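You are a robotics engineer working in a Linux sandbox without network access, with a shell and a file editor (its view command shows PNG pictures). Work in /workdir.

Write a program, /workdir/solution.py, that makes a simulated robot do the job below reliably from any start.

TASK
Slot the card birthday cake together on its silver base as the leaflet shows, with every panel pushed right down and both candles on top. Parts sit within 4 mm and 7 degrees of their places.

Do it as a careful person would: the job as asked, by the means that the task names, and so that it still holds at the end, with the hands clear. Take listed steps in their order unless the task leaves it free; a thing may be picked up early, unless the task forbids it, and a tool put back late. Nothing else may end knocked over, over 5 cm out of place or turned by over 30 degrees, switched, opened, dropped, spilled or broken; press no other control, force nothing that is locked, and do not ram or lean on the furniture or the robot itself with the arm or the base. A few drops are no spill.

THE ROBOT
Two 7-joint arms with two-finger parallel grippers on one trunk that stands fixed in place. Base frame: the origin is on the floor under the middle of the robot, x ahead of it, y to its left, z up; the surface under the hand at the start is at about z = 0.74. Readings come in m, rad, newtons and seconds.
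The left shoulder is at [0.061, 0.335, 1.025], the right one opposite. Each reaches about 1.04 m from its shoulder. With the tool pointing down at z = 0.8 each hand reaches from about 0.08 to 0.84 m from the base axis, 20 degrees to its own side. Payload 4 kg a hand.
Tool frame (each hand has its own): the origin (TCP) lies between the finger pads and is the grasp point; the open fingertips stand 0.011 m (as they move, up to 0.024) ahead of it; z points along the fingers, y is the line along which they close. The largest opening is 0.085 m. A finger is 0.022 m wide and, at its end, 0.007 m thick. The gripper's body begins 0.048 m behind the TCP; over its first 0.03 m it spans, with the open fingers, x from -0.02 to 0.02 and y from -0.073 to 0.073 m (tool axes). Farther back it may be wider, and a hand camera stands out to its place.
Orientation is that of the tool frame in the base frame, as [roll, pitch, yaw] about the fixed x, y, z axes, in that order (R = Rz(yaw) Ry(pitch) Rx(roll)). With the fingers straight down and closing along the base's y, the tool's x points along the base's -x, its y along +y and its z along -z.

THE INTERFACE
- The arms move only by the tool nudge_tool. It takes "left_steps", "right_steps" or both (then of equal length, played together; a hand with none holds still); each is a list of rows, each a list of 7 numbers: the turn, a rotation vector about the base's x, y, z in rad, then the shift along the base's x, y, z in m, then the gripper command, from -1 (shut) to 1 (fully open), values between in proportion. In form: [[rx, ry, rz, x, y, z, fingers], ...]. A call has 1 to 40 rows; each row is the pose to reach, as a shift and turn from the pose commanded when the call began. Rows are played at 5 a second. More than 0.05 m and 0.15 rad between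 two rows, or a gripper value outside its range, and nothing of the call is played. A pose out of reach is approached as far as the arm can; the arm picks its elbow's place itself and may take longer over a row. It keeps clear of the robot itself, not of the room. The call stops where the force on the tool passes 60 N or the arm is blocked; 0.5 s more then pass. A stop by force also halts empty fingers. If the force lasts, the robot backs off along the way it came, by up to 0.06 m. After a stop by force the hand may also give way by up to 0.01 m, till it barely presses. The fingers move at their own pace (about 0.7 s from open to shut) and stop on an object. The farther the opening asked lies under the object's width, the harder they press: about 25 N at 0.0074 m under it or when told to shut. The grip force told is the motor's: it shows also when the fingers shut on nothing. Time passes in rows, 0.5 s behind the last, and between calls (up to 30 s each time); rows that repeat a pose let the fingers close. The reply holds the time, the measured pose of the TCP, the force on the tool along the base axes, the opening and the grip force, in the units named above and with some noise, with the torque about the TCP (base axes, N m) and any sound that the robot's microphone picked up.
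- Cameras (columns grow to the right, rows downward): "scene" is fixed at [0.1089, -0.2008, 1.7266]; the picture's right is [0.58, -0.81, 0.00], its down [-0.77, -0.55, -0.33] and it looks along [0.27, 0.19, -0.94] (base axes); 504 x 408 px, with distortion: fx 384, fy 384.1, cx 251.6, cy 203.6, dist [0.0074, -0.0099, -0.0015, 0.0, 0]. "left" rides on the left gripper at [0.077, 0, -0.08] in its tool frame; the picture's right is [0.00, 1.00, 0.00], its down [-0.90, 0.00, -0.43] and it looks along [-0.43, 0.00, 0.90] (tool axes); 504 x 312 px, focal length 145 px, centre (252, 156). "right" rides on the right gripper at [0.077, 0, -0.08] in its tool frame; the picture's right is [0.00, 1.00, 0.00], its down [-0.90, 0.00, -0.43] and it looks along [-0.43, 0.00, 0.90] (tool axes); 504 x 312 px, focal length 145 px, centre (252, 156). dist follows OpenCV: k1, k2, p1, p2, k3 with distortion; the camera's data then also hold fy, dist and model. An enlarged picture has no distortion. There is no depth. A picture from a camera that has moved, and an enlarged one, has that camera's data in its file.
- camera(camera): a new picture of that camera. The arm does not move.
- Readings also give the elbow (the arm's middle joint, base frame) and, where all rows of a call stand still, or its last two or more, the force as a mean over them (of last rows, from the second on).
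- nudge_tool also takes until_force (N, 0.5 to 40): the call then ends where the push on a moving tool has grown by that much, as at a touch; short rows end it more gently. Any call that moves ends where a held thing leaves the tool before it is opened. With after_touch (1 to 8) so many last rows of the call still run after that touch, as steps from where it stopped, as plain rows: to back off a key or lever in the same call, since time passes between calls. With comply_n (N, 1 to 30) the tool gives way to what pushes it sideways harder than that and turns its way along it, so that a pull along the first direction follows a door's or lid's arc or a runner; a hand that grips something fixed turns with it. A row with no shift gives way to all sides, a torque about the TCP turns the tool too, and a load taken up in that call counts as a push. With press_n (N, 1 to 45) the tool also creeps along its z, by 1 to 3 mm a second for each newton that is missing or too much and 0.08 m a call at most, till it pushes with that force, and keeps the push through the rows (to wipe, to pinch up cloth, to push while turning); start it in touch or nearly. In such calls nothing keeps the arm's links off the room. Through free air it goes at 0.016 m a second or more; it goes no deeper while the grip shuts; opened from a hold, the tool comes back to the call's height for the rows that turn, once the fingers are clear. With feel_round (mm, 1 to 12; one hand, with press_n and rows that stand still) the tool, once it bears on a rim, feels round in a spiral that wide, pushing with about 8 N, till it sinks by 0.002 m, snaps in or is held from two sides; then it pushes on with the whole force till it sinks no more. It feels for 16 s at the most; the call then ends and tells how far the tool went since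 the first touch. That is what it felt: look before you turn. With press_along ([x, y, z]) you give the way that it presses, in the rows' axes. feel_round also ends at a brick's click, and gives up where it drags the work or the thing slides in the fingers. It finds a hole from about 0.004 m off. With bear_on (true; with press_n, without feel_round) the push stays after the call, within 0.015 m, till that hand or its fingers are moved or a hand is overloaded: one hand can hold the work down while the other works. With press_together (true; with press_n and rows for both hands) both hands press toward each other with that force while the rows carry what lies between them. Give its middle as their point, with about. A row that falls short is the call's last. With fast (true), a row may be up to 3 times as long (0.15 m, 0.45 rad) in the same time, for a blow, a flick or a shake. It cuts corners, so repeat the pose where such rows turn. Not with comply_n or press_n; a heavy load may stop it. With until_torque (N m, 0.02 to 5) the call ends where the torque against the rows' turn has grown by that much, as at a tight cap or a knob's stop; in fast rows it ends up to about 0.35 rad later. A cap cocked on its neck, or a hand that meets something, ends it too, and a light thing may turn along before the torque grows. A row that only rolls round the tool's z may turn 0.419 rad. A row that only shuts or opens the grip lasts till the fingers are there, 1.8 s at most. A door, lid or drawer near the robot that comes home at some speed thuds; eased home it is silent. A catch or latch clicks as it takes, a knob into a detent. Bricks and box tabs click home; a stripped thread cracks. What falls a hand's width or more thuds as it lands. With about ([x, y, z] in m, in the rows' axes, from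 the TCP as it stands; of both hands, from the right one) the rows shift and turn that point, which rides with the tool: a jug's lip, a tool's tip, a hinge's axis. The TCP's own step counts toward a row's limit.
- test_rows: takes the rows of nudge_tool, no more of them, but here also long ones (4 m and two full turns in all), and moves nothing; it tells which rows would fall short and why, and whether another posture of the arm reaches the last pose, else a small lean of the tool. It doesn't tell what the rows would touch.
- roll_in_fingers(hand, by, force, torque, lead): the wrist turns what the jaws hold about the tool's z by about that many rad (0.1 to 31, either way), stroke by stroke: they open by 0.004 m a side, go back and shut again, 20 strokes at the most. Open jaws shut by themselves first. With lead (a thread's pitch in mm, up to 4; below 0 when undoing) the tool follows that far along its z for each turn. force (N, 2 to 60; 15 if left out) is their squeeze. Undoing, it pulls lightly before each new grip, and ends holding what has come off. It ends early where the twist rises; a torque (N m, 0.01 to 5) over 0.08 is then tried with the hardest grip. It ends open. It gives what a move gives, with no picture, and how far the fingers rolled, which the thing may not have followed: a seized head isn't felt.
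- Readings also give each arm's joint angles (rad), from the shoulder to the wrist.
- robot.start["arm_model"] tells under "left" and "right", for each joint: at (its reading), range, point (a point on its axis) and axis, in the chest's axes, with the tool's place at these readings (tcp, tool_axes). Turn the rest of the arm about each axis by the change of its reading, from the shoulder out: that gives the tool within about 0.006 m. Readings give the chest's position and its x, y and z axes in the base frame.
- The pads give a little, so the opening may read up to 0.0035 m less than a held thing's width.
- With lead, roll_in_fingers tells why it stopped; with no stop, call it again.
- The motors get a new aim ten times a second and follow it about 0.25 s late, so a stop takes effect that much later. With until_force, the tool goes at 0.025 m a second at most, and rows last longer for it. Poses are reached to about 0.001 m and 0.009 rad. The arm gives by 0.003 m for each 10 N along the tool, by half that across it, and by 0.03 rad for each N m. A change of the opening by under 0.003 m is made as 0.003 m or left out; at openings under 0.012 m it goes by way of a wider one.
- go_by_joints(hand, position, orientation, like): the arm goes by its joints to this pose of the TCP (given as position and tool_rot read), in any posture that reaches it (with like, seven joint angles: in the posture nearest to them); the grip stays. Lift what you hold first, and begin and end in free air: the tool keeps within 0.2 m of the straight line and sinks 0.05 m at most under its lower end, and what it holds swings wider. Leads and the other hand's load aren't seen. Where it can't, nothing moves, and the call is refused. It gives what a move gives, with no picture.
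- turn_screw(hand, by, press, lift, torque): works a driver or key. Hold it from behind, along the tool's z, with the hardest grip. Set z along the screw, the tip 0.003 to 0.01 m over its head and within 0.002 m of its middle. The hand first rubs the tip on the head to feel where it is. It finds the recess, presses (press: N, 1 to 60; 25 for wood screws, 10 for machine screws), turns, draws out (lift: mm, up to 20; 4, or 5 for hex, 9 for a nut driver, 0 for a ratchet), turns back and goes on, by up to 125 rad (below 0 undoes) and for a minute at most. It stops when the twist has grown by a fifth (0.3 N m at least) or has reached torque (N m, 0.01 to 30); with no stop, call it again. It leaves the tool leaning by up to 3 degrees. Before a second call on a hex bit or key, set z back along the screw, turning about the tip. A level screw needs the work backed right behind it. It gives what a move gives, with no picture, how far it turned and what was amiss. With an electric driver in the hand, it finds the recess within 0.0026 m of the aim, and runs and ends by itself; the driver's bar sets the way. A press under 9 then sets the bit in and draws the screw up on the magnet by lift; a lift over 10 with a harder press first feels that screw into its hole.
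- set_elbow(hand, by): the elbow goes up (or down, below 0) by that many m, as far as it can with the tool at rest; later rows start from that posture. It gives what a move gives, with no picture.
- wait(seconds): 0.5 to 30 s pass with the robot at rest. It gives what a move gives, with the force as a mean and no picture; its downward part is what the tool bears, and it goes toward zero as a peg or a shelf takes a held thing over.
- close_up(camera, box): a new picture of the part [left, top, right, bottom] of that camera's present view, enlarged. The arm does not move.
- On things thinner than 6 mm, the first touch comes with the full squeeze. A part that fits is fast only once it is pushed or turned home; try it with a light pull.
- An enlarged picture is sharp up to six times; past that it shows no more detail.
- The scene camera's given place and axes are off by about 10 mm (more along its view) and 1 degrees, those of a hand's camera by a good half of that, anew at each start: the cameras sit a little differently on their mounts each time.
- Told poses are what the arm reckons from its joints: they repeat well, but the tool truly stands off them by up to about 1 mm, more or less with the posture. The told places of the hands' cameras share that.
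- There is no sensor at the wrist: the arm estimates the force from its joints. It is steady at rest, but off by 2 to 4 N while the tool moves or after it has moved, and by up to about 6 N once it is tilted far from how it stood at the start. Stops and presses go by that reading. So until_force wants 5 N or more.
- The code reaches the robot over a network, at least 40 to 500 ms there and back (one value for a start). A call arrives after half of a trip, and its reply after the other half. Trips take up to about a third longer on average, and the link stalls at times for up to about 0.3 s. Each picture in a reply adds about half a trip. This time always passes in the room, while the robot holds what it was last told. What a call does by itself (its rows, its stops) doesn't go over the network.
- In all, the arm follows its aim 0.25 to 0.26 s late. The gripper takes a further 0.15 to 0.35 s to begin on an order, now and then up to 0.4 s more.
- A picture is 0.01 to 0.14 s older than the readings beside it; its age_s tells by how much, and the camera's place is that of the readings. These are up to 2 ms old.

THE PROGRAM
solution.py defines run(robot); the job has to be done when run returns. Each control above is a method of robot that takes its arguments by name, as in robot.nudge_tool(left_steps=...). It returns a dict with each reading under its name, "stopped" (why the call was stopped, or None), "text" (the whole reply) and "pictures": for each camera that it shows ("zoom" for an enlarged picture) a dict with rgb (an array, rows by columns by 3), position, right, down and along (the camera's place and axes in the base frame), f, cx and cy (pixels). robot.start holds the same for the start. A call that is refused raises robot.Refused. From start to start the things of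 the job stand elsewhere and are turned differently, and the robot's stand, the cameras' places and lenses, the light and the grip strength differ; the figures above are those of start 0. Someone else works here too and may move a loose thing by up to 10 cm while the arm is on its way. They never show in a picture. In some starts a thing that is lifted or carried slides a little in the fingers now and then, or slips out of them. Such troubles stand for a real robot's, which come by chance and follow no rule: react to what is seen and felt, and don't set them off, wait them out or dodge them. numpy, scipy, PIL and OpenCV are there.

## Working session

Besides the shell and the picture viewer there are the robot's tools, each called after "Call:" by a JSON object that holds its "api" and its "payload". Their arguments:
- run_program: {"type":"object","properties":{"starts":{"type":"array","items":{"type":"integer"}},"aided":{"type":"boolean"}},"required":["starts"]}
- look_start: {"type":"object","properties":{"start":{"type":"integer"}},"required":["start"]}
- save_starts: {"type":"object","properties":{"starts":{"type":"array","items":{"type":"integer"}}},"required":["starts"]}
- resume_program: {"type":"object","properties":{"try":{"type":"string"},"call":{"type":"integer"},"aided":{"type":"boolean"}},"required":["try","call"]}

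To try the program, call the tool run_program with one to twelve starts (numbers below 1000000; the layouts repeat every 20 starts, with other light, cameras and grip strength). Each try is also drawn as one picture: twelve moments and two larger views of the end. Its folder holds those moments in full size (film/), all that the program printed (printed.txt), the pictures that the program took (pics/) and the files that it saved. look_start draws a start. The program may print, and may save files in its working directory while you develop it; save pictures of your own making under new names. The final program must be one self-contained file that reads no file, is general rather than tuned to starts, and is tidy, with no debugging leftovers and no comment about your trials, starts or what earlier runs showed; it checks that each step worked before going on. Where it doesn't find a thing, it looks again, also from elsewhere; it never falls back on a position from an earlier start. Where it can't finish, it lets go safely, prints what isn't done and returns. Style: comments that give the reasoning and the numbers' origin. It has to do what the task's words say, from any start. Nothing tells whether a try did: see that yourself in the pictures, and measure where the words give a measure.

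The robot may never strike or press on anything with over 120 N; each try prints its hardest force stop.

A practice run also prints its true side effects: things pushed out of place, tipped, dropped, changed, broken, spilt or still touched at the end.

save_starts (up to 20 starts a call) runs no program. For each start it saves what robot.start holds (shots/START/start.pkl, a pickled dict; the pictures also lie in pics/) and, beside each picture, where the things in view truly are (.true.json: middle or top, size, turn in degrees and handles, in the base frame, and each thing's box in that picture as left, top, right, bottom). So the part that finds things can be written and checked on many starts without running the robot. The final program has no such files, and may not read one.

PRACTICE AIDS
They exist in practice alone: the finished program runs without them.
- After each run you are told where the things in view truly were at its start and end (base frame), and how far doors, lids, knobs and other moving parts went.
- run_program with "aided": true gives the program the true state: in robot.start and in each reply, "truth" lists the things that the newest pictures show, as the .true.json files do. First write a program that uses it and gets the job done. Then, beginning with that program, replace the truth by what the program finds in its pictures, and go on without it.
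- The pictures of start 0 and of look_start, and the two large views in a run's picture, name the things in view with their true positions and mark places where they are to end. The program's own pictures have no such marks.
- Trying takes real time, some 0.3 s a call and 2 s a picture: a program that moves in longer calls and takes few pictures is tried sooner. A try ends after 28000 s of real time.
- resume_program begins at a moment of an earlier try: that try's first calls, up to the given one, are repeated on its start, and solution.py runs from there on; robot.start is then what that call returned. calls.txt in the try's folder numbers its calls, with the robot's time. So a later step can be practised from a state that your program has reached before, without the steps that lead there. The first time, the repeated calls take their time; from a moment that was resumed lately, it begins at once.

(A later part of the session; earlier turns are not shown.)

```bash
cd /workdir && cat src/c_parts.py
```

```text
# -------------------------------------------------------------------------- seeing the parts

def board_area(view, places):
    """Which of a grid's places lie within the outline of the largest blue patch."""
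    labels, count = ndimage.label(view.sample(view.board(), places, outside=0) > 0.5)
    if not count:
        raise Trouble("the board is not in view")
    largest = labels == 1 + np.bincount(labels.ravel())[1:].argmax()
    hull = cv2.convexHull(np.argwhere(largest.T))
    return cv2.fillConvexPoly(np.zeros(labels.shape, np.uint8), hull, 1) > 0


def survey(view, base, part):
    """Rough poses of what may be this part on the board, the likeliest first.

    A candle is a teal patch. A panel is a long patch that is not blue, within the board's
    outline, and pink or not; its length tells its size well enough to sort by.
    """
    step = 1.5 * MM
    level = base.p + Z * (part.height / 2 - BASE_THICKNESS)
    places = grid(level, 0.48, step)
    on_board = ndimage.binary_erosion(board_area(view, places), iterations=4)
    # Whatever is seen through the space over the base belongs to the cake.
    sight = (view.camera.p - places) / (view.camera.p[2] - level[2])
    for height in np.linspace(0, NOTCH_SEAT + CANDLE_HEIGHT, 5):
        passes = places + sight * (base.p[2] + height - level[2])
        on_board &= length(passes[..., :2] - base.p[:2]) > BASE_RADIUS * (1 - 5 * height) + 5 * MM

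    thing = view.teal() if part.colour == "teal" else 1 - view.board()
    labels, count = ndimage.label(on_board & (view.sample(thing, places, outside=0) > 0.5),
                                  np.ones((3, 3)))
    pink = view.sample(view.pink(), places, outside=0)
    found = []
    for label in 1 + np.flatnonzero(np.bincount(labels.ravel())[1:] * step ** 2 > 30 * MM ** 2):
        patch = labels == label
        points = places[patch]
        way = np.linalg.eigh(np.cov(points.T))[1][:, -1]
        along = (points - points.mean(axis=0)) @ way
        middle = points.mean(axis=0) + way * (along.max() + along.min()) / 2
        foot = middle + Z * (part.tab - part.height / 2)
        if part.colour == "teal":
            found.append((-len(points), upright(foot, QUARTER)))
        elif np.ptp(along) > 0.6 * part.width and (pink[patch].mean() > 0.15) == (part.colour == "pink"):
            # Of two alike the farther goes first: that frees the nearer one's face to be seen.
            doubt = abs(np.ptp(along) - part.width) - 0.1 * middle[0]
            found.append((doubt, upright(foot, np.arctan2(way[1], way[0]))))
    # Patches farther to the side are cut by the picture's edge.
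    return [pose for _, pose in sorted(found, key=lambda entry: entry[0])
            if abs(pose.p[1] - view.camera.p[1]) < 0.41]


def dot_rows(part):
    """The panel's printed dots, tier by tier, less those that a slit cuts.

    Slits go half way through the height at their place: from above on pink panels, from below
    on cream ones.
    """
    widths = np.array([width for width, _ in part.tiers])
    slits = SLOTS[abs(SLOTS) < part.width / 2]
    slit_ends = np.array([TIER_TOPS[(widths > 2 * abs(x)).sum() - 1] / 2 for x in slits])
    rows = []
    for (width, count), z in zip(part.tiers, DOT_HEIGHTS):
        cuts = z + DOT_RADIUS > slit_ends if part.colour == "pink" else z - DOT_RADIUS < slit_ends
        xs = (np.arange(count) - (count - 1) / 2) * width / count
        whole = (abs(xs[:, None] - slits[cuts]) > DOT_RADIUS + SLOT_WIDTH / 2).all(axis=1)
        rows.append(xs[whole, None] * X + z * Z)
    return rows


def find_dots(view, distance):
    """Pixels of small red blobs (by the Hessian's determinant), for dots at this distance.

    A dot answers with 0.06 even when it is blurred and seen aslant. The red over green of the
    card is about 0 or more, that of the board's grid, which has the dots' pitch, under -0.3.
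    """
    sigma = max(1.0, 0.65 * DOT_RADIUS * view.f / distance)
    red, uu, vv, uv, du, dv = (ndimage.gaussian_filter(view.ratio("r", "g"), sigma, order=order)
                               for order in ((0, 0), (0, 2), (2, 0), (1, 1), (0, 1), (1, 0)))
    det = uu * vv - uv ** 2
    blob = np.sqrt(np.maximum(det, 0)) * sigma ** 2 * (uu < 0)
    peak = (blob == ndimage.maximum_filter(blob, 2 * int(sigma) + 3)) & (blob > 0.03) & (red > -0.1)
    v, u = np.nonzero(peak)
    to_summit = np.c_[(uv * dv - vv * du)[peak], (uv * du - uu * dv)[peak]] / det[peak][:, None]
    order = np.argsort(-blob[peak])
    return (np.c_[u, v] + to_summit)[order[length(to_summit[order]) < 1.2][:200]]


def match_dots(view, rows, guess, normal, freedom, plausible=None):
    """A panel's pose from these rows of dots, or None. It may have moved square to the normal.

    Any two blobs that lie one pitch apart may be two neighbours in a row. The best few of the
    poses that follow are fitted. Both end dots must show, as a shift by a pitch fits the rest.
    """
    model = np.vstack(rows)
    distance = length(guess(model.mean(axis=0)) - view.camera.p)
    pixels = find_dots(view, distance)
    trials = []
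    for row in map(guess, rows):
        along, gaps = row[-1] - row[0], length(np.diff(row, axis=0))
        pitch = gaps.min()
        middles = ((row[1:] + row[:-1]) / 2)[gaps < 1.5 * pitch]
        seen = view.onto_plane(pixels, row[0], normal)
        for i, j in np.argwhere(abs(length(seen[:, None] - seen) - pitch) < 0.07 * pitch):
            way = seen[j] - seen[i]
            R = turn(normal * np.arctan2(np.cross(along, way) @ normal, along @ way))
            trials += [Pose((seen[i] + seen[j]) / 2 - R @ middle, R) * guess for middle in middles]
    trials = list(filter(plausible, trials))
    if not trials:
        return None
    tree, pixel_mm = cKDTree(pixels), distance / view.f / MM

    def nearest(points):
        """The distance in mm from each point to the nearest blob, and that blob."""
        apart, index = tree.query(view.project(points))
        return apart * pixel_mm, pixels[index]

    doubts = nearest(np.array([pose(model) for pose in trials]))[0].clip(max=2.5).sum(axis=1)
    best, best_share = None, 0.6
    for pose in (trials[k] for k in np.argsort(doubts)[:6]):
        face = model + Y * CARD / 2 * np.sign(pose.inverse()(view.camera.p)[1])
        for limit in (2.5, 1.5, 0.8):
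            apart, blobs = nearest(pose(face))
            hit = apart < limit
            pose = fit_pose(pose, lambda p: (view.project(p(face)) - blobs)[hit].ravel() * pixel_mm,
                            freedom, noise=0.1)
        hit = nearest(pose(face))[0] < 0.5
        if hit[0] and hit[len(rows[0]) - 1] and hit.mean() > best_share:
            best, best_share = pose, hit.mean()
    return best


def match_print(view, part, poses):
    """For each pose, how much of the panel's print shows where it puts it, from 0 to 1.

    Each tier ends in a band of icing: white on the pink card, brown on the cream one.
    """
    heights = np.arange(HOLDER + MM / 2, part.height, MM)
    tier = np.searchsorted(TIER_TOPS, heights)
    along = np.array(part.tiers)[tier, :1] * np.linspace(-0.46, 0.46, 16)
    points = np.array([pose(along[..., None] * X + heights[:, None, None] * Z) for pose in poses])
    icing = TIER_TOPS[tier] - heights < ICING
    pink, brown = view.pink(), view.brown()
    pale = (1 - pink) * (1 - brown) * (1 - view.board())
    card, band = (pink, pale) if part.colour == "pink" else (pale, brown)
    return (view.sample(card, points[:, ~icing], 0).mean(axis=(1, 2))
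            * view.sample(band, points[:, icing], 0).mean(axis=(1, 2)))


def candle_outline(camera, low, high):
    """The silhouette of the teal body between two heights, for a camera in the candle's frame."""
    points, normals = [], []
    for side in (-1, 1):
        for z in np.linspace(low + 2 * MM, high - 2 * MM, 14):
            points.append([side * CANDLE_WIDTH / 2, 0, z])
            normals.append(side * X)
        for x in np.linspace(5, 7, 5) * MM:       # beside the slit below and the flame above
            points.append([side * x, 0, low if low == 0 else high])
            normals.append(-Z if low == 0 else Z)
    points, normals = np.array(points), np.array(normals)
    # Where the camera sees the card's cut edge, the silhouette is that of the far face.
    edge_shows = ((camera - points) * normals).sum(axis=1) > 0
    points[:, 1] = np.where(edge_shows, -1, 1) * np.sign(camera[1]) * CARD / 2
    return points, normals, Y


def match_candle(view, guess, low, high, freedom):
    """The candle's pose from its teal body between two heights, or None.

    A coarse search over the free changes for teal inside the outline and none outside it
    starts the edge fit.
    """
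    teal = view.teal()
    outline = points, normals, _ = candle_outline(guess.inverse()(view.camera.p), low, high)
    ticks = [np.linspace(-reach, reach, 15) if reach else [0] for reach in freedom]
    trials = [guess.varied(change) for change in itertools.product(*ticks)]
    inside, outside = (view.sample(teal, np.array([pose(points + normals * by) for pose in trials]), 0)
                       for by in (-2 * MM, 2 * MM))
    pose = trials[(inside - outside).sum(axis=1).argmax()]
    pose, edges = fit_outline(view, teal, 0.3, pose, outline, freedom, [3 * MM, 2 * MM])
    return pose if edges.agreeing(pose, within=0.8) > 0.7 * len(points) else None


def match_standing(view, part, guess):
    """The pose of the part that stands upright within 0.04 m of the guess, or None."""
    if part.tiers:
        pose = match_dots(view, dot_rows(part), guess, Z, [3 * MM, 3 * MM, MM, 0.02, 0.01, 0.05],
                          lambda trial: length(trial.p - guess.p) < 0.04)
    else:
        places = grid(guess(Z * (HOLDER + CANDLE_BODY) / 2), 0.04, MM)
        teal = ndimage.gaussian_filter(view.sample(view.teal(), places, outside=0), 5)
        middle = Pose(places[np.unravel_index(teal.argmax(), teal.shape)], guess.R)
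        pose = match_candle(view, middle.at_height(guess.p[2]), HOLDER + 4 * MM, CANDLE_BODY,
                            [6 * MM, 6 * MM, 0, 0, 0, 1.0])
    # The board's height is known better than the dots tell it.
    return pose and upright(pose(Z * part.height / 2), pose.yaw).at_height(guess.p[2])


def match_held(view, part, guess):
    """The pose of the held part, or None. It can only have slid between the pads' faces."""
    if part.tiers:
        return match_dots(view, dot_rows(part), guess, guess.R[:, 1],
                          [0.01, MM, 0.01, 0.005, 0.1, 0.005],
                          lambda trial: length(trial.p - guess.p) < 0.04
                          and length(turn_between(guess.R, trial.R)) < 0.4)
    return match_candle(view, guess, 0, CANDLE_HEIGHT - part.grip_depth - 2 * MM,
                        [12 * MM, 0, 12 * MM, 0, 0.3, 0])


def match_fallen(view, part, clutter, standing):
    """The pose of a panel that lies or leans somewhere in the picture, or None.

    Any two blobs may be the ends of its bottom row of dots, unless they lie on one row of a
    standing panel; the row's length then tells their distance. The icing and the other dots tell
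    how the panel is rolled round that row, and it can neither reach into what it rests on nor
    float over it.
    """
    rows, outline, to_row = dot_rows(part), part.outline(), Pose(-Z * DOT_HEIGHTS[0])
    row, board = to_row(rows[0]), Z * clutter.board
    distance = length(view.onto_plane(np.array(view.rgb.shape[1::-1]) / 2, board, Z) - view.camera.p)
    pixels = find_dots(view, distance)
    tree, pixel_mm = cKDTree(pixels), distance / view.f / MM

    def nearest(points):
        apart, index = tree.query(view.project(points))
        return (apart * pixel_mm).clip(max=2).mean(axis=-1), pixels[index]

    rays = view.onto_plane(pixels, board, Z) - view.camera.p
    pairs = np.triu(length(rays[:, None] - rays) > np.ptp(row) / 2)       # not seen end on
    for other, pose in standing:
        for z in DOT_HEIGHTS[:len(other.tiers)]:
            along, across, _ = abs(pose.inverse()(view.onto_plane(pixels, pose(Z * z), Z))).T
            on_row = (along < other.width / 2 + 10 * MM) & (across < 6 * MM)
            pairs &= ~np.outer(on_row, on_row)
    # A row that slopes has its ends at different distances: ratios 3 % apart cover 35 degrees.
    first, last = (rays[k, None] for k in np.nonzero(pairs))
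    last = last * 1.03 ** np.arange(-10, 11)[:, None]
    nearer = np.ptp(row) / length(last - first)[..., None]
    first, last = view.camera.p + first * nearer, view.camera.p + last * nearer
    lowest = np.minimum(first, last)[..., 2] - clutter.board
    first, last = (end[(lowest > -0.03) & (lowest < 0.09)] for end in (first, last))
    lines = first[:, None] + (last - first)[:, None] * (row[:, :1] / np.ptp(row) + 0.5)
    # Rows inside of what is known to stand there are those of other panels.
    within = clutter.height(lines, 8 * MM) > lines[..., 2].clip(clutter.board + HOLDER) + 5 * MM
    lines = lines[within.mean(axis=1) < 0.8]
    doubts, blobs = nearest(lines)
    order = np.argsort(doubts)[:(doubts < 1.3).sum()]
    # The best slope of each pair is enough.
    _, firsts = np.unique(blobs[order][:, [0, -1]].reshape(-1, 4), axis=0, return_index=True)

    rolls = [Pose(R=turn(X * roll)) * to_row for roll in np.radians(np.arange(0, 360, 2))]
    best, best_score = None, 0.35                 # the right pose scores 0.45 to 0.9
    for k in order[np.sort(firsts)[:12]]:
        way = (lines[k, -1] - lines[k, 0]) / np.ptp(row)
        line = upright(lines[k].mean(axis=0), np.angle(flat(way))) * Pose(R=turn(-Y * np.arcsin(way[2])))
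        line = fit_pose(line, lambda p: (view.project(p(row)) - blobs[k]).ravel() * pixel_mm,
                        [0.02, 0.02, 0.05, 0, 0.3, 0.05], noise=0.1)
        poses = [line * roll for roll in rolls]
        dots, rims = (np.array([pose(points) for pose in poses]) for points in (np.vstack(rows), outline))
        gaps = rims[..., 2] - clutter.height(rims)
        sunk, afloat = ramp(-gaps, 0, 10 * MM).mean(axis=1), ramp(gaps.min(axis=1), 5 * MM, 40 * MM)
        # Two rolls, mirrored about the line of sight, look alike: the one on its head is less likely.
        on_head = 0.15 * ramp(np.array([-pose.R[2, 2] for pose in poses]), 0.3, 0.5)
        scores = match_print(view, part, poses) - nearest(dots)[0] / 2 - sunk - afloat - on_head
        if scores.max() > best_score:
            best, best_score = poses[scores.argmax()], scores.max()
            match_fallen.score = best_score
    return best


def locate_patches(views, colour):
    """Where patches of this colour may be: the points where their rays from two views meet."""
    def rays(view):
        labels, _ = ndimage.label(colour(view) > 0.5)
        large = 1 + np.flatnonzero(np.bincount(labels.ravel())[1:] > 10)
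        pixels = np.reshape(ndimage.center_of_mass(labels > 0, labels, large), (-1, 2))[:, ::-1]
        return view.rays(pixels) @ view.camera.R.T

    eyes = np.array([view.camera.p for view in views])
    for first, second in itertools.product(*map(rays, views)):
        reaches = np.linalg.lstsq(np.c_[first, -second], eyes[1] - eyes[0], rcond=None)[0]
        ends = eyes + reaches[:, None] * [first, second]
        if length(ends[1] - ends[0]) < 4 * MM:
            yield ends.mean(axis=0)


def match_fallen_candle(views, standing):
    """The pose of a candle that is not one of the standing ones, from two pictures, or None.

    The middles of its flame and its body, 25 mm apart, give its axis. It is rolled round that
    till teal shows inside its long sides and not outside them.
    """
    known = [pose(Z * FLAME_MIDDLE) for part, pose in standing if not part.tiers]
    sides = np.array([[x, 0, z] for x in (-1, 1) for z in np.linspace(0.3, 0.9, 8)])
    inside, outside = (sides * [CANDLE_WIDTH / 2 + by, 0, CANDLE_BODY] for by in (-2 * MM, 2 * MM))
    best, best_score = None, 0.5
    for flame, body in itertools.product(*(locate_patches(views, colour) for colour in (View.flame, View.teal))):
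        apart = length(flame - body)
        if abs(apart - 25 * MM) > 7 * MM or (length(known - flame) < 12 * MM).any():
            continue
        axis = Pose(flame, Rotation.align_vectors([flame - body], [Z])[0].as_matrix())
        poses = [axis * upright(-Z * FLAME_MIDDLE, roll) for roll in np.radians(np.arange(0, 180, 3))]
        points = np.array([[pose(inside), pose(outside)] for pose in poses])
        teal = np.mean([view.sample(view.teal(), points, outside=0) for view in views], axis=(0, 3))
        scores = ndimage.gaussian_filter1d(teal[:, 0] - teal[:, 1], 4, mode="wrap")
        if scores.max() > best_score:
            best, best_score = poses[scores.argmax()], scores.max()
            match_fallen.score = best_score
    return best
```

```bash
cd /workdir && cat src/d_hand.py src/e_push.py
```

```text
# --------------------------------------------------------------------------------- the hands

SHOULDER = np.array([0.061, 0.335, 1.025])        # the left one
FINGERTIP = 24 * MM                               # shut fingertips ahead of the tool's origin
WRIST = 0.31                                      # the wrist behind it, from the arm's model
WRIST_NEAR, WRIST_FAR = 0.275, 0.69               # from the shoulder, short of the elbow's stops
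WIDE, APPROACH, RELEASE, SHUT = 85 * MM, 22 * MM, 14 * MM, 0.0      # openings
ROW_SHIFT, ROW_TURN, ROWS = 0.048, 0.145, 40      # just within what nudge_tool takes


def pointing_down(p, yaw=0.0, lean=0.0):
    """A tool pose; the lean tips the fingers the way that the camera looks."""
    return Pose(p, turn(Z * yaw) @ turn(-Y * lean) @ np.diag([-1, 1, -1]))


class Hand:
    """One arm with its gripper and camera.

    The last joint is in the middle of its range at a yaw of half a turn, so the hands work
    within about a quarter turn of that. Turning further (towards inward) swings the elbow in,
    away from the room's walls.
    """

    def __init__(self, robot, name):
        self.robot, self.name = robot, name
        self.side = 1 if name == "left" else -1
        self.neutral, self.inward = self.side * 2 * QUARTER, self.side * 3 * QUARTER
        self.shoulder = SHOULDER * [1, self.side, 1]
        self.read(robot.start)
        self.aim = self.pose                      # the pose that rows count from
        self.opening = WIDE
        self.held = None                          # the held part's frame in the tool's
        self.lens = View(robot.start["pictures"][name])
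        self.camera = self.pose.inverse() * self.lens.told
        self.mount = Pose()

    def read(self, reply):
        R = Rotation.from_euler("xyz", reply[self.name + "_tool_rot"]).as_matrix()
        self.pose = Pose(reply[self.name + "_position"], R)
        self.width = reply[self.name + "_width"]

    def check_hold(self):
        if self.held and self.width < CARD / 2:
            self.held = None
            raise Slipped("it slipped out of the fingers")

    def note_hold(self, held):
        """Note where the part lies in the fingers. The pads hold it square and in their middle."""
        self.held = Pose(held.p * [1, 0, 1], turn(np.cross(held.R[:, 1], Y)) @ held.R)

    def reach(self, tool):
        """Distance from the shoulder to the wrist."""
        return length(tool(-Z * WRIST) - self.shoulder)

    def reaches(self, tool):
        """Whether the arm gets there. It needs 0.08 m beside the other arm's shoulder and elbow."""
        return WRIST_NEAR < self.reach(tool) < WRIST_FAR and -self.side * tool.p[1] < SHOULDER[1] - 0.08

    def look(self, points=None):
        """A picture, enlarged round the points if there are any."""
        if points is None:
            picture = self.robot.camera(camera=self.name)["pictures"][self.name]
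        else:
            size = np.array(self.lens.rgb.shape[1::-1])
            pixels = self.lens.project(points, self.pose * self.camera * self.mount)
            low = np.clip(pixels.min(axis=0), 0, size - 20)
            high = np.clip(pixels.max(axis=0), low + 20, size)
            box = np.r_[low, high].tolist()
            picture = self.robot.close_up(camera=self.name, box=box)["pictures"]["zoom"]
        return View(picture, self.mount)

    def play(self, poses, **options):
        """Play these poses as rows; returns why the arm stopped, if it did."""
        for first in range(0, len(poses), ROWS):
            chunk = poses[first:first + ROWS]
            rows = np.array([[*turn_between(self.aim.R, pose.R), *(pose.p - self.aim.p),
                              2 * self.opening / WIDE - 1] for pose in chunk])
            reply = self.robot.nudge_tool(**{self.name + "_steps": rows.tolist()}, **options)
            self.read(reply)
            self.aim = self.pose if reply["stopped"] else chunk[-1]
            self.check_hold()
            if reply["stopped"]:
                return reply["stopped"]
        return None

    def way(self, targets, step):
        """Rows along straight legs through the targets, and one more to come to rest."""
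        poses = [self.aim]
        for target in targets:
            start = poses[-1]
            shift, rotation = target.p - start.p, turn_between(start.R, target.R)
            count = int(max(length(shift) / step, length(rotation) / ROW_TURN)) + 1
            poses += [Pose(start.p + shift * share, turn(rotation * share) @ start.R)
                      for share in np.arange(1, count + 1) / count]
        return poses[1:] + poses[-1:]

    def arrive(self, target, stopped):
        """Check that the hand got there; short of its aim, rows count from where it is."""
        off = length(self.pose.p - target.p)
        self.aim = self.pose if stopped or off > 1.5 * MM else target
        if stopped or off > 6 * MM:
            raise Trouble(f"the {self.name} hand did not get there: {stopped or 'out of reach'}")

    def move(self, *targets, step=ROW_SHIFT, opening=None):
        """Go through free air."""
        if opening is not None:
            self.opening = opening
        self.arrive(targets[-1], self.play(self.way(targets, step)))

    def push(self, *targets):
        """Go slowly, and stop at a push of 10 N; returns how far over the last target it ended."""
        self.play(self.way(targets, step=5 * MM), until_force=10)
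        return self.pose.p[2] - targets[-1].p[2]

    def set_fingers(self, opening):
        self.opening = opening
        self.play([self.aim])

    def rise_to(self, z):
        """The pose straight above, as the first leg of a move; no lower than the hand is."""
        return self.aim.at_height(max(z, self.aim.p[2]))

    def swing(self, tool, like):
        """Go there by the joints, into the posture nearest to these joint angles."""
        reply = self.robot.go_by_joints(
            hand=self.name, position=tool.p.tolist(), like=like,
            orientation=Rotation.from_matrix(tool.R).as_euler("xyz").tolist())
        self.read(reply)
        self.arrive(tool, reply["stopped"])
        self.check_hold()

    def unwind(self, p):
        """Go there in a plain elbow-up posture.

        Rows leave the elbow to drift a little with each round trip, till a joint is at its end.
        """
        bearing = np.angle(flat(p - self.shoulder))
        self.swing(pointing_down(p, self.neutral), [-self.side * bearing, 0.3, 0, 1.6, 0, 1.3, 0])


# ------------------------------------------------------------------- pushing a fallen panel

# Boxes round the shut gripper and its camera, in mm: from and to along the tool's x, half the
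# size along its y, and the height over the fingertips at which each begins.
GRIPPER = [(-11, 11, 11, 0), (-13, 13, 32, 38), (-17, 17, 45, 49), (-25, 25, 60, 68), (25, 100, 25, 85)]
FINGER_X, FINGER_Y = 11 * MM, 7 * MM              # half the size of the shut tips


def hull(boxes):
    """Points all over the boxes' undersides, in the tool's axes from the fingertips."""
    return np.array([(x, y, -z) for low, high, half, z in boxes
                     for x in np.linspace(low, high, (high - low) // 6 + 2)
                     for y in np.linspace(-half, half, half // 3 + 2)]) * MM


class Clutter:
    """Maps of the table, made of points on the board, on the tops of blocks and round cards.

    heights, undersides: how high things are, and how much room there is under them.
    inside: the distance to the board's edge. room: that to the nearest thing; negative within it.
    """
    STEP, CELLS = 2 * MM, 600

    def __init__(self, board, blocks, cards):
        self.board = board[0, 2]
        self.corner = flat(board).mean() - self.STEP * self.CELLS / 2 * (1 + 1j)
        heights = np.full([self.CELLS] * 2, self.board - BOARD_THICKNESS)
        points = np.vstack([board, *blocks, *cards])
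        np.maximum.at(heights, self.cells(flat(points)), points[:, 2])
        heights = ndimage.grey_closing(heights, 2)

        undersides = np.full_like(heights, np.inf)
        points = np.vstack([*(block * [1, 1, 0] for block in blocks), *cards])
        np.minimum.at(undersides, self.cells(flat(points)), points[:, 2])
        self.undersides = np.nan_to_num(ndimage.minimum_filter(undersides, 3), posinf=0)

        # The leaflet stands somewhere behind the board, and leans back by 0.19 over 0.26.
        behind = self.corner.real + self.STEP * np.arange(self.CELLS) - board[:, 0].max()
        self.heights = heights + (behind[:, None] - 20 * MM).clip(0) * 0.26 / 0.19
        distance = partial(ndimage.distance_transform_edt, sampling=self.STEP)
        self.inside = distance(heights > self.board - MM)
        free = self.heights < self.board + MM
        self.room = distance(free) - distance(~free)

    def cells(self, spots):
        spots = (spots - self.corner) / self.STEP + (0.5 + 0.5j)
        return tuple(k.astype(int).clip(0, self.CELLS - 1) for k in (spots.real, spots.imag))

    def stops(self, cells, z):
        """Whether something is in the way of a card's edge at that height."""
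        return (self.heights[cells] > z + 5 * MM) & (self.undersides[cells] < z + 2 * MM)

    def height(self, points, margin=0.0):
        """The greatest height within the margin round each point."""
        widened = ndimage.maximum_filter(self.heights, 2 * round(margin / self.STEP) + 1)
        return widened[self.cells(flat(points))]

    def floor(self, tips, yaw, boxes):
        """How low the fingertips may go at these spots for these boxes to stay 2 mm clear."""
        points = pointing_down([0, 0, 0], yaw)(hull(boxes)) + unflat(tips)[..., None, :]
        return (self.height(points, 2 * MM) - points[..., 2]).max(axis=-1)


class Berth:
    """Where and how a fallen part has to lie to be scooped up.

    It lies at the board's near edge, in the gap between the candles' and the panels' holders. A
    panel's top points to the middle and a little outward, which brings one end of the top tier
    past the edge while the centre of mass is still on the board. The narrow candle has to point
    well outward for that.
    """
    OUTWARD, CANDLE_OUTWARD = 0.22, 1.1

    def __init__(self, board, part, near):
        middle = (board[:, 1].min() + board[:, 1].max()) / 2
        self.part, self.side = part, 1 if near[1] > middle else -1
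        self.y = middle + self.side * 0.157
        self.edge = board[abs(board[:, 1] - self.y) < 0.01, 0].min()
        self.up = np.exp(-1j * self.side * (QUARTER + (self.OUTWARD if part.tiers else self.CANDLE_OUTWARD)))

    def cost(self, middle, up):
        """How far a panel is from here, in m. It is turned in the gap, while well on the board."""
        askew, aside = abs(np.angle(up / self.up)), abs(middle.imag - self.y)
        inside = middle.real - self.edge - 11 * MM
        return (0.06 * askew * (1 - ramp(aside, 0.04, 0.1)) + 0.2 * ramp(aside, 0.04, 0.1)
                + (aside - 5 * MM).clip(0) + 0.5 * inside
                + 1.2 * (0.06 * ramp(askew, 0.2, 0.7) - inside).clip(0) + (inside - 0.2).clip(0))

    def grip(self, pose):
        """Where the middle of the fingers, running 7 mm beside the board, meets the top; or None."""
        part, lane = self.part, self.edge - FINGER_X - 7 * MM
        top, along = pose(Z * part.height), pose.R[:, 0]
        if abs(np.angle(flat(pose.R[:, 2]) / self.up)) > 0.25 \
                or abs(pose(part.outline())[:, 1].mean() - self.y) > 0.03:
            return None
        if not part.tiers:                        # the pads have to cover most of the flame
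            return np.r_[lane, pose(Z * FLAME_MIDDLE)[1:]] if top[0] < lane + 4 * MM else None
        offset = (lane - top[0]) / along[0]
        return top + along * offset if abs(offset) < part.tiers[-1][0] / 2 - 3 * MM else None


@dataclass
class Push:
    cost: float
    start: Pose          # of the tool
    end: Pose
    on_floor: bool       # the tips have to run on what the panel lies on
    goal: np.ndarray     # where the panel's middle should end


def plan_pinches(part, pose, clutter):
    """Free tool poses round the top edge of a leaning panel, each with the panel's place in it.

    The tool may stand up to 35 degrees steeper than the panel, which swings into line as it is
    lifted. The open fingers take 11 mm more room on each side.
    """
    pose = pose * upright([0, 0, 0], 0 if pose.R[0, 0] < 0 else np.pi)
    boxes = [(low, high, half + 11, z) for low, high, half, z in GRIPPER]
    swept = np.vstack([hull(boxes) - Z * back for back in (0, 0.015, 0.03)])
    ends = [side * (width / 2 - FINGER_X) for width, _ in part.tiers[-1:] for side in (1, -1)]
    for steeper, along in itertools.product((0, 0.2, 0.4, 0.6), [0, *ends]):
        square = pointing_down([along, 0, part.height - 0.8 * part.grip_depth])
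        tips = pose * square * Pose(R=turn(X * steeper * np.sign(pose.R[2, 1])))
        points = tips(swept)
        if -tips.R[2, 2] > np.cos(0.5) and (points[:, 2] > clutter.height(points, 4 * MM)).all():
            back = Pose(-Z * FINGERTIP)
            yield tips * back, (square * back).inverse()


def plan_pushes(part, pose, clutter, berth):
    """Straight pushes with the shut fingers that nothing is in the way of, each at its best length.

    The fingers come about square to the card's edges, in lanes 4 mm apart. Only their narrow
    sides push a card on the floor, as their rounded backs would climb on it. A push d at r from the centre of mass turns
    a sliding card by (r x d) / (r^2 + its mean squared radius).
    """
    rim = pose(part.outline())[::2]
    middle, up = flat(rim).mean(), flat(pose.R[:, 2])
    ring, step = flat(rim) - middle, 2 * MM
    spread = np.mean(abs(ring) ** 2)
    # Where it touches something already, the maps' error is allowed for: 3 mm deeper into it.
    crowded = clutter.height(rim, 4 * MM) > rim[:, 2] + 5 * MM
    least_room = np.where(crowded, clutter.room[clutter.cells(flat(rim))].clip(max=0) - 3 * MM, 0)
    least_inside = clutter.inside[clutter.cells(middle)] - step
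    pushes = []
    angles = np.angle(up) + np.add.outer(np.arange(4) * QUARTER, [-0.25, 0, 0.25]).ravel()
    for angle, backs in itertools.product(angles, (False, True)):
        way, yaw = np.exp(1j * angle), nearest_yaw(angle + backs * QUARTER, np.pi)
        front, half = (FINGER_Y + 3 * MM, FINGER_X) if backs else (FINGER_X, FINGER_Y)
        # From here on, the way is the real axis. The fingers come down 8 mm behind the panel.
        edges = ring / way
        lanes = np.arange(edges.imag.min() + 2 * MM, edges.imag.max(), 4 * MM)
        each = np.arange(len(lanes))
        behind, *flanks = (np.where(abs(edges.imag - lanes[:, None] - aside) < band, edges.real, 1)
                           for aside, band in ((0, half + 4 * MM), (-8 * MM, 2 * MM), (8 * MM, 2 * MM)))
        first = behind.argmin(axis=1)
        # They slide off a corner unless the edge runs on to both sides.
        glancing = np.min(flanks, axis=2).max(axis=0) > edges.real[first] + 8 * MM
        tips = edges.real[first] - front - 8 * MM + 1j * lanes + step * np.arange(70)[:, None]
        levels = np.maximum.accumulate(clutter.floor(middle + tips * way, yaw, GRIPPER))
        ground = clutter.floor(middle + tips[0] * way, yaw, GRIPPER[:1])
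        on_ground = (levels == ground) & (ground < clutter.board + HOLDER + MM)
        edge = rim[first, 2] - levels             # how far up the fingers it is met
        free = (edge < 35 * MM) & (edge > np.where(on_ground, -3 * MM, 8 * MM))

        shift, spin, costs, goals = np.zeros(len(lanes), complex), np.ones(len(lanes), complex), [], []
        for k, tip in enumerate(tips):
            arms = edges * spin[:, None]
            ahead = arms + (shift - tip)[:, None]
            depth = np.where(abs(ahead.imag) < half, front - ahead.real, 0)
            arm, depth = arms[each, depth.argmax(axis=1)], depth.max(axis=1).clip(0, 2 * step)
            turned = -arm.imag * depth / (spread + abs(arm) ** 2)
            shift, spin = shift + depth - 1j * turned * arm, spin * np.exp(1j * turned)
            centre = middle + shift * way
            cells = clutter.cells(centre[:, None] + ring * spin[:, None])
            room = clutter.room[cells]
            bumps = (clutter.stops(cells, rim[:, 2]) & (room < least_room)).any(axis=1)
            # The longer the push, the less sure its end: keep farther from the board's edges.
            topples = clutter.inside[clutter.cells(centre)] < np.minimum(
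                least_inside, 6 * MM + 0.15 * abs(shift))
            free[k:] &= ~bumps & ~topples & (abs(np.angle(spin)) < 0.9)
            cramped = 1 - ramp(room, 0, 20 * MM).mean(axis=1)
            costs.append(berth.cost(centre, up * spin) + 0.1 * cramped + 0.05 * k * step)
            goals.append(centre)
            free[k] &= abs(shift) > 2 * MM
        on_floor = edge <= 8 * MM
        costs = np.where(free, costs, np.inf) + 0.1 * (glancing | on_floor & backs)
        for lane, k in enumerate(costs.argmin(axis=0)):
            if free[k, lane]:
                z = levels[k, lane] + FINGERTIP + (0 if on_floor[k, lane] else 3 * MM)
                start, end = (pointing_down(unflat(spot) + Z * z, yaw)
                              for spot in middle + tips[[0, k], lane] * way)
                pushes.append(Push(costs[k, lane], start, end, on_floor[k, lane], unflat(goals[k][lane])))
    return pushes
```

```bash
cd /workdir && sed -n 1,400p src/f_job.py
```

```text
# ----------------------------------------------------------------------------------- the job
# Heights count from the base's top. The tallest things are the panels (0.088) and, at the very
# end, the candles on them (0.127).

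CARRY = 0.11              # a carried panel's lowest point
CARRY_CANDLE = 0.145
LOOK = 0.13               # the tool while it looks at a standing part
TRAVEL = 0.2              # the empty tool
HOVER = 0.23              # the same when going by the joints, which may sink by 0.05
OVERVIEW = 0.3


class Aim:
    """How likely a slot is to lie so far off where it was seen, along the card and across it.

    The cameras are good to about 1 mm. Most of that error is the same from one part to the
    next, so what the taps tell is kept for the next part of the kind.
    """
    STEP = 0.1 * MM

    def __init__(self, play):
        self.play = np.array(play)
        self.offsets = grid([0, 0, 0], 4 * MM, self.STEP)
        self.chance = np.exp(-(length(self.offsets) / MM) ** 2 / 2)

    def best(self):
        catches = ndimage.gaussian_filter(self.chance, 0.6 * self.play / self.STEP, mode="constant")
        return self.offsets[np.unravel_index(catches.argmax(), catches.shape)]

    def note(self, offset, went_in):
        fits = 0.9 * np.exp(-length((self.offsets - offset)[..., :2] / self.play) ** 4) + 0.02
        self.chance *= fits if went_in else 1 - fits
        if went_in:
            self.chance = ndimage.gaussian_filter(self.chance, 0.5 * MM / self.STEP)


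class Job:
    def __init__(self, robot):
        self.robot = robot
        self.hands = [Hand(robot, "left"), Hand(robot, "right")]    # the worker, the watcher
        self.base = None
        self.board = None         # points all over its top
        self.stands = {}          # each part's pose in its holder
        self.parts = leaflet()
        self.todo = list(self.parts)
        self.aims = {(hand, colour): Aim(PLAY[colour]) for hand in self.hands for colour in PLAY}

    @property
    def worker(self):
        return self.hands[0]

    @property
    def watcher(self):
        return self.hands[1]

    def over_base(self, x, y, z):
        return self.base.p + [x, y, z]

    def do(self):
        self.find_base()
        self.calibrate(self.worker)
        self.go_aside(self.worker)
        self.calibrate(self.watcher)
        self.take_stock()
        while self.todo:
            self.add(self.todo[0])
            self.todo.pop(0)
        self.stand_up([part for part in self.parts if not part.tiers])

    # ---- the base and the cameras

    def find_base(self):
        """Look for the base from beside the table's middle, then from nearer and farther."""
        for x in (0.45, 0.35, 0.55):
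            for hand in self.hands:
                hand.unwind([x, hand.side * 0.3, TABLE + 0.34])
            middle = [0.5, 0, TABLE + BOARD_THICKNESS + BASE_THICKNESS]
            scene = View(self.robot.camera(camera="scene")["pictures"]["scene"])
            spots = [spot_base(view, middle, 0.35) for view in [scene] + [h.look() for h in self.hands]]
            place, score = max(spots, key=lambda spot: spot[1])
            if score > DISC_SCORE:
                self.base = upright(place)
                return
        raise Trouble("the base is nowhere to be seen")

    def respot_base(self, hand):
        """Find the base anew in a whole picture: it is loose, and may have been moved."""
        place, score = spot_base(hand.look(), self.base.p, 0.15)
        if score > DISC_SCORE:
            self.base = Pose(place, self.base.R)

    def calibrate(self, hand):
        """Find how the hand's camera really sits, and the base with it.

        Three views half a turn apart in all swing the camera round the tool's axis, which
        shows where that axis is. A fourth, slanted one from aside fixes the heights.
        """
        for _ in range(3):
            hand.move(pointing_down(self.over_base(0, 0, TRAVEL), hand.neutral))
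            self.respot_base(hand)
            sightings = []
            for quarters in (1, 2, 3):
                hand.move(pointing_down(self.over_base(0, 0, 0.11), hand.side * quarters * QUARTER))
                seen, edges = empty_base_edges(hand.look(self.base(BASE_BOX * 1.1)), self.base)
                self.base = seen.at_height(self.base.p[2])
                sightings.append(edges)
            self.watch(hand)
            sightings.append(empty_base_edges(hand.look(self.base(BASE_BOX * 1.1)), self.base)[1])
            mount, base, misfit = fit_mount(sightings, self.base)
            # A view has 210 edge points; those of a good fit lie within about 0.15 mm.
            if min(len(edges.points) for edges in sightings) > 80 and np.mean(abs(misfit) < 0.5) > 0.85:
                hand.mount, self.base = mount, base
                return
        raise Trouble(f"the {hand.name} camera's views of the base do not agree")

    def go_high(self, hand, p):
        """Go up, and over to there in a plain posture."""
        if hand.aim.p[2] < self.base.p[2] + HOVER - 0.01:
            hand.move(hand.rise_to(self.base.p[2] + HOVER))
        hand.unwind(p)

    def go_aside(self, hand, ahead=0.0, out=0.29):
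        """Go high over the hand's half of the board, well clear of the other hand."""
        self.go_high(hand, self.over_base(ahead, hand.side * out, OVERVIEW))

    def watch(self, hand, swing=0.0):
        """Stand beside the base, looking across it with the fingers out of the picture."""
        beside = pointing_down([0, hand.side * 0.21, 0.23], hand.inward, lean=0.7)
        post = upright(self.base.p, hand.side * swing) * beside
        if length(hand.aim.p - post.p) > 0.015:
            hand.move(hand.rise_to(self.base.p[2] + TRAVEL), post, opening=WIDE)

    def empty_slots(self):
        return np.array([part.place.p[0] for part in self.todo if part.colour == "pink"])

    def see_base(self, slots=()):
        """Measure the base with the worker's camera, which shares the errors of its arm.

        Returns how far it has moved.
        """
        hand, before = self.worker, self.base
        for _ in range(3):
            view = hand.look(self.base(BASE_BOX))
            base = track_base(view, self.base, slots)
            if base:
                self.base = base if len(self.empty_slots()) else align_base(view, base)
                return length(base.p - before.p)
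            self.respot_base(hand)
        raise Trouble("the base is not in view")

    def see_slots(self):
        """Measure the base from over its middle, where all the empty slots are in view."""
        hand = self.worker
        over = pointing_down(self.over_base(0, 0, TRAVEL), self.seat(self.todo[0]).yaw)
        hand.move(hand.rise_to(over.p[2]), over)
        self.see_base(self.empty_slots())

    # ---- finding and taking a part

    def overview(self, hand, ahead=0.0):
        """A picture of the hand's half of the board."""
        self.go_aside(hand, ahead)
        return hand.look(self.base.p + corners([-0.22, -hand.side * 0.1, 0], [0.2, hand.side * 0.45, 0]))

    def take_stock(self):
        """Note the board and where the parts wait, to steer a fallen panel past them."""
        views = [self.overview(hand) for hand in self.hands[::-1]]
        places = grid(self.base.p - Z * BASE_THICKNESS, 0.48, 1.5 * MM)
        self.board = np.vstack([places[board_area(view, places)] for view in views])
        for part in self.parts:
            for guess in (guess for view in views for guess in survey(view, self.base, part)):
                if all(length((guess.p - other.p)[:2]) > 0.025 for other in self.stands.values()):
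                    self.stands[part] = guess
                    break

    def find(self, part):
        """Where the part stands, or None; the hand on whose side that is becomes the worker."""
        emptied = [pose.p for other, pose in self.stands.items() if other not in self.todo]
        for ahead, swing in ((0, 0), (-0.06, 0.35), (0.04, -0.35)):
            for _ in self.hands:
                guesses = survey(self.overview(self.worker, ahead), self.base, part)
                # An empty holder looks much like a small panel, so those come last.
                guesses.sort(key=lambda guess: any(length(guess.p - p) < 0.025 for p in emptied))
                for guess in guesses:
                    pose = self.look_closely(part, guess, swing)
                    if pose:
                        return pose
                self.hands.reverse()
        return None

    def look_closely(self, part, guess, swing):
        """Look at the part's face, about 35 degrees from above, from beyond it."""
        hand = self.worker
        yaw = nearest_yaw(guess.yaw + QUARTER, hand.neutral) + swing
        for lean in np.linspace(0.3, 0, 7):       # upright enough to be within reach
            spot = upright(guess.p, yaw)(-X * lean / 15)
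            tool = pointing_down(spot, yaw, lean).at_height(self.base.p[2] + LOOK)
            if hand.reach(tool) < WRIST_FAR:
                break
        travel = self.base.p[2] + TRAVEL
        hand.move(hand.rise_to(travel), tool.at_height(travel), tool, opening=WIDE)
        return match_standing(hand.look(guess(part.box(15 * MM))), part, guess)

    def grip_pose(self, part, pose):
        """The tool's pose to take the part that stands there."""
        hand = self.worker

        def tool(along, lean):
            tips = [along, 0, part.height - part.grip_depth]
            return pose * pointing_down(tips, lean=lean) * Pose(-Z * FINGERTIP)

        if hand.reach(tool(part.grip_along, 0)) > WRIST_NEAR:
            return tool(part.grip_along, 0)
        # Too near the shoulder: take it towards the end (45 mm out clears the crossing panel
        # at 30 mm) and lean the wrist away along the card.
        away = np.sign((pose.p - hand.shoulder) @ pose.R[:, 0])
        along = away * min(45 * MM, part.width / 2) if part.tiers else 0
        for lean in np.linspace(0, 0.35, 15):
            if hand.reach(tool(along, -away * lean)) > WRIST_NEAR:
                break
        return tool(along, -away * lean)

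    def grip(self, part, pose):
        """Bring the open fingers down over the standing part, and shut them on its faces."""
        hand = self.worker
        if hand.push(self.grip_pose(part, pose)) < 3 * MM:
            hand.set_fingers(SHUT)
            if CARD / 2 < hand.width < 2 * CARD:
                hand.note_hold(hand.pose.inverse() * pose)
                return
        self.let_go()
        raise Slipped("the fingers missed it")

    def take(self, part, pose):
        """Take the part that stands there, while the watcher stands by."""
        hand = self.worker
        self.watch(self.watcher)
        pose = upright(pose.p, nearest_yaw(pose.yaw, hand.side * (2.5 if part.tiers else 1.5) * QUARTER))
        tool = self.grip_pose(part, pose)
        over = tool.at_height(self.base.p[2] + LOOK)
        hand.move(hand.rise_to(over.p[2]), over, tool.shifted(Z * (part.grip_depth + 10 * MM)),
                  opening=APPROACH)
        self.grip(part, pose)
        for twin, stand in list(self.stands.items()):     # it may have taken the other of two
            if part in self.stands and twin.name == part.name and length(stand.p - pose.p) < 0.025:
                self.stands[twin], self.stands[part] = self.stands[part], stand

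    def set_down(self, part):
        """Stand the held part on the board, with the fingers loosely round it; returns its pose."""
        hand = self.worker
        # A scooped candle lies far askew in the fingers: the tool then leans away from the cake.
        spot = upright(self.over_base(-0.02, hand.side * 0.15, part.tab - BASE_THICKNESS),
                       hand.neutral if part.tiers else hand.side * QUARTER)
        self.carry(part, spot)
        hand.move(self.holding_at(spot.shifted(Z * 0.03)))
        hand.push(self.holding_at(spot.shifted(-Z * 4 * MM)))
        hand.held = None
        # Bearing down with 10 N as they open, the fingers get 3 mm farther over a shallow hold.
        hand.move(hand.pose.shifted(-Z * 3 * MM), opening=12 * MM)
        return spot

    def regrip(self, part):
        """Take a fresh, straight grip on the held part."""
        self.inspect(part)
        self.grip(part, self.set_down(part))
        self.see_slots()

    def retrieve(self, part, near, radius):
        """Pick the part up if it lies fallen within the radius; False if it is not seen there."""
        rescue = Rescue(self, part)
        pose = rescue.search(near, radius)
        if pose:
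            rescue.pick_up(pose)
            self.regrip(part)
        return bool(pose)

    def fetch(self, part):
        """Take the part from where it stands, or else from wherever it lies."""
        self.see_slots()
        pose = self.find(part)
        if pose:
            self.take(part, pose)
        elif not self.retrieve(part, self.base.p, 0.45):
            raise Trouble(f"the {part.name} was not found")

    # ---- putting it in

    def holding_at(self, pose):
        """The tool's pose that brings the held part to this pose."""
        return pose * self.worker.held.inverse()

    def carry(self, part, pose):
        """Draw the held part straight up, gently at first, and bring it high over this pose."""
        hand = self.worker
        z = self.base.p[2] + (CARRY + part.tab if part.tiers else CARRY_CANDLE)
        now = hand.aim * hand.held
        way = [now.shifted(Z * 8 * MM), now.at_height(z), pose.at_height(z)]
        hand.move(*map(self.holding_at, way))

    def inspect(self, part):
        """Show the part's face to the watcher over the base, to see how it lies in the fingers."""
        hand = self.worker
        # With the tool upright over the middle, the arm gets there however the part is held.
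        self.carry(part, pointing_down(self.base.p, hand.neutral) * hand.held)
        for swing in (0, 0.25):
            self.watch(self.watcher, swing)
            guess = hand.pose * hand.held
            pose = match_held(self.watcher.look(guess(part.box(20 * MM))), part, guess)
            if pose:
                hand.note_hold(hand.pose.inverse() * pose)
                return

    def seat(self, part):
        """The part's place on the base, turned the way round that suits the wrist."""
        place = self.base * part.place
        return upright(place.p, nearest_yaw(place.yaw, self.worker.side * 2.5 * QUARTER))

    def lower(self, part):
        """Tap with the held part till its slot takes it, and lower it; True if it is in.

        A tap asks for 4 mm more than the slot's mouth allows, which makes about 6 N. Heights
        are good to about 1 mm, so a part that bears 2 mm early has slid in the fingers.
        """
        hand, aim = self.worker, self.aims[self.worker, part.colour]
        for _ in range(5):
            offset = aim.best()
            over, tap = (self.holding_at(self.seat(part) * Pose(offset + Z * (part.catch + height)))
                         for height in (3 * MM, -4 * MM))
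            over_mouth = hand.push(over, over, tap) - 4 * MM
            if over_mouth > 2 * MM:
                return False
            aim.note(offset, went_in=over_mouth < -2 * MM)
            if over_mouth < -2 * MM:
                return self.sink(part, offset)
        return False

    def sink(self, part, offset):
        """Slide the part down its slot; True if it got past the last crossing, 17 mm over its seat.

        A pink panel can lean by 3 degrees, which puts it 2 mm beside a cream one's slit. So where
        the part sticks, it is raised a little and tried to both sides.
        """
        hand = self.worker
        for along, rise in ((0, 0), (2 * MM, 4 * MM), (-2 * MM, 4 * MM)):
            end = self.holding_at(self.seat(part) * Pose(offset + X * along + Z * part.release))
            way = [end.at_height(hand.aim.p[2] + rise)] if rise else []
            if hand.push(*way, end) + part.release < 14 * MM:
                return True
        return False

    def put_in(self, part):
        """Bring the held part into its place; True if it went in."""
        for attempt in range(4):
            if attempt:
                self.inspect(part)
                self.see_slots()
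            self.carry(part, self.seat(part))
            self.see_base()
            # However far it may have slid in the fingers, it hangs clear at this height.
            clear = self.holding_at(self.seat(part)).shifted(Z * (part.catch + part.grip_depth + 3 * MM))
            self.worker.move(clear.at_height(self.worker.aim.p[2]), clear)
            if self.see_base() < 3 * MM and self.lower(part):
                return True
        return False

    def let_go(self):
        """Take any push off, open just enough, and draw the fingers straight up."""
        hand = self.worker
        hand.held = None
        hand.play([hand.pose])
        hand.set_fingers(max(RELEASE, hand.opening))
        hand.move(hand.aim.shifted(Z * 0.035), step=0.02)

    def press_down(self, part):
        """Push on the panel's top edge with the shut fingertips; True if that edge is home.

        Touch tells a height to 0.6 mm and the cameras that of the base to 0.9 mm.
        """
        hand = self.worker
        tips = pointing_down([part.grip_along, 0, part.height])
        tool = self.seat(part) * tips * Pose(-Z * FINGERTIP)
        over = tool.shifted(Z * 0.025)
        hand.move(over.at_height(max(over.p[2], hand.aim.p[2])), over, opening=SHUT)
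        proud = hand.push(tool.shifted(-Z * 6 * MM)) - 6 * MM
        hand.move(over)
        return abs(proud) < 3 * MM

    def is_home(self, part):
        """Check the part just let go: a panel by pushing it down, a candle by sight."""
        if part.tiers:
            return self.press_down(part)
        self.watch(self.worker)
        return self.see_candle(part) is not None

    def add(self, part):
        """Put one part on the cake, and check that it is there."""
        lost = None               # where it got away, or was let go
        setbacks = 0
        for _ in range(8):
            try:
```

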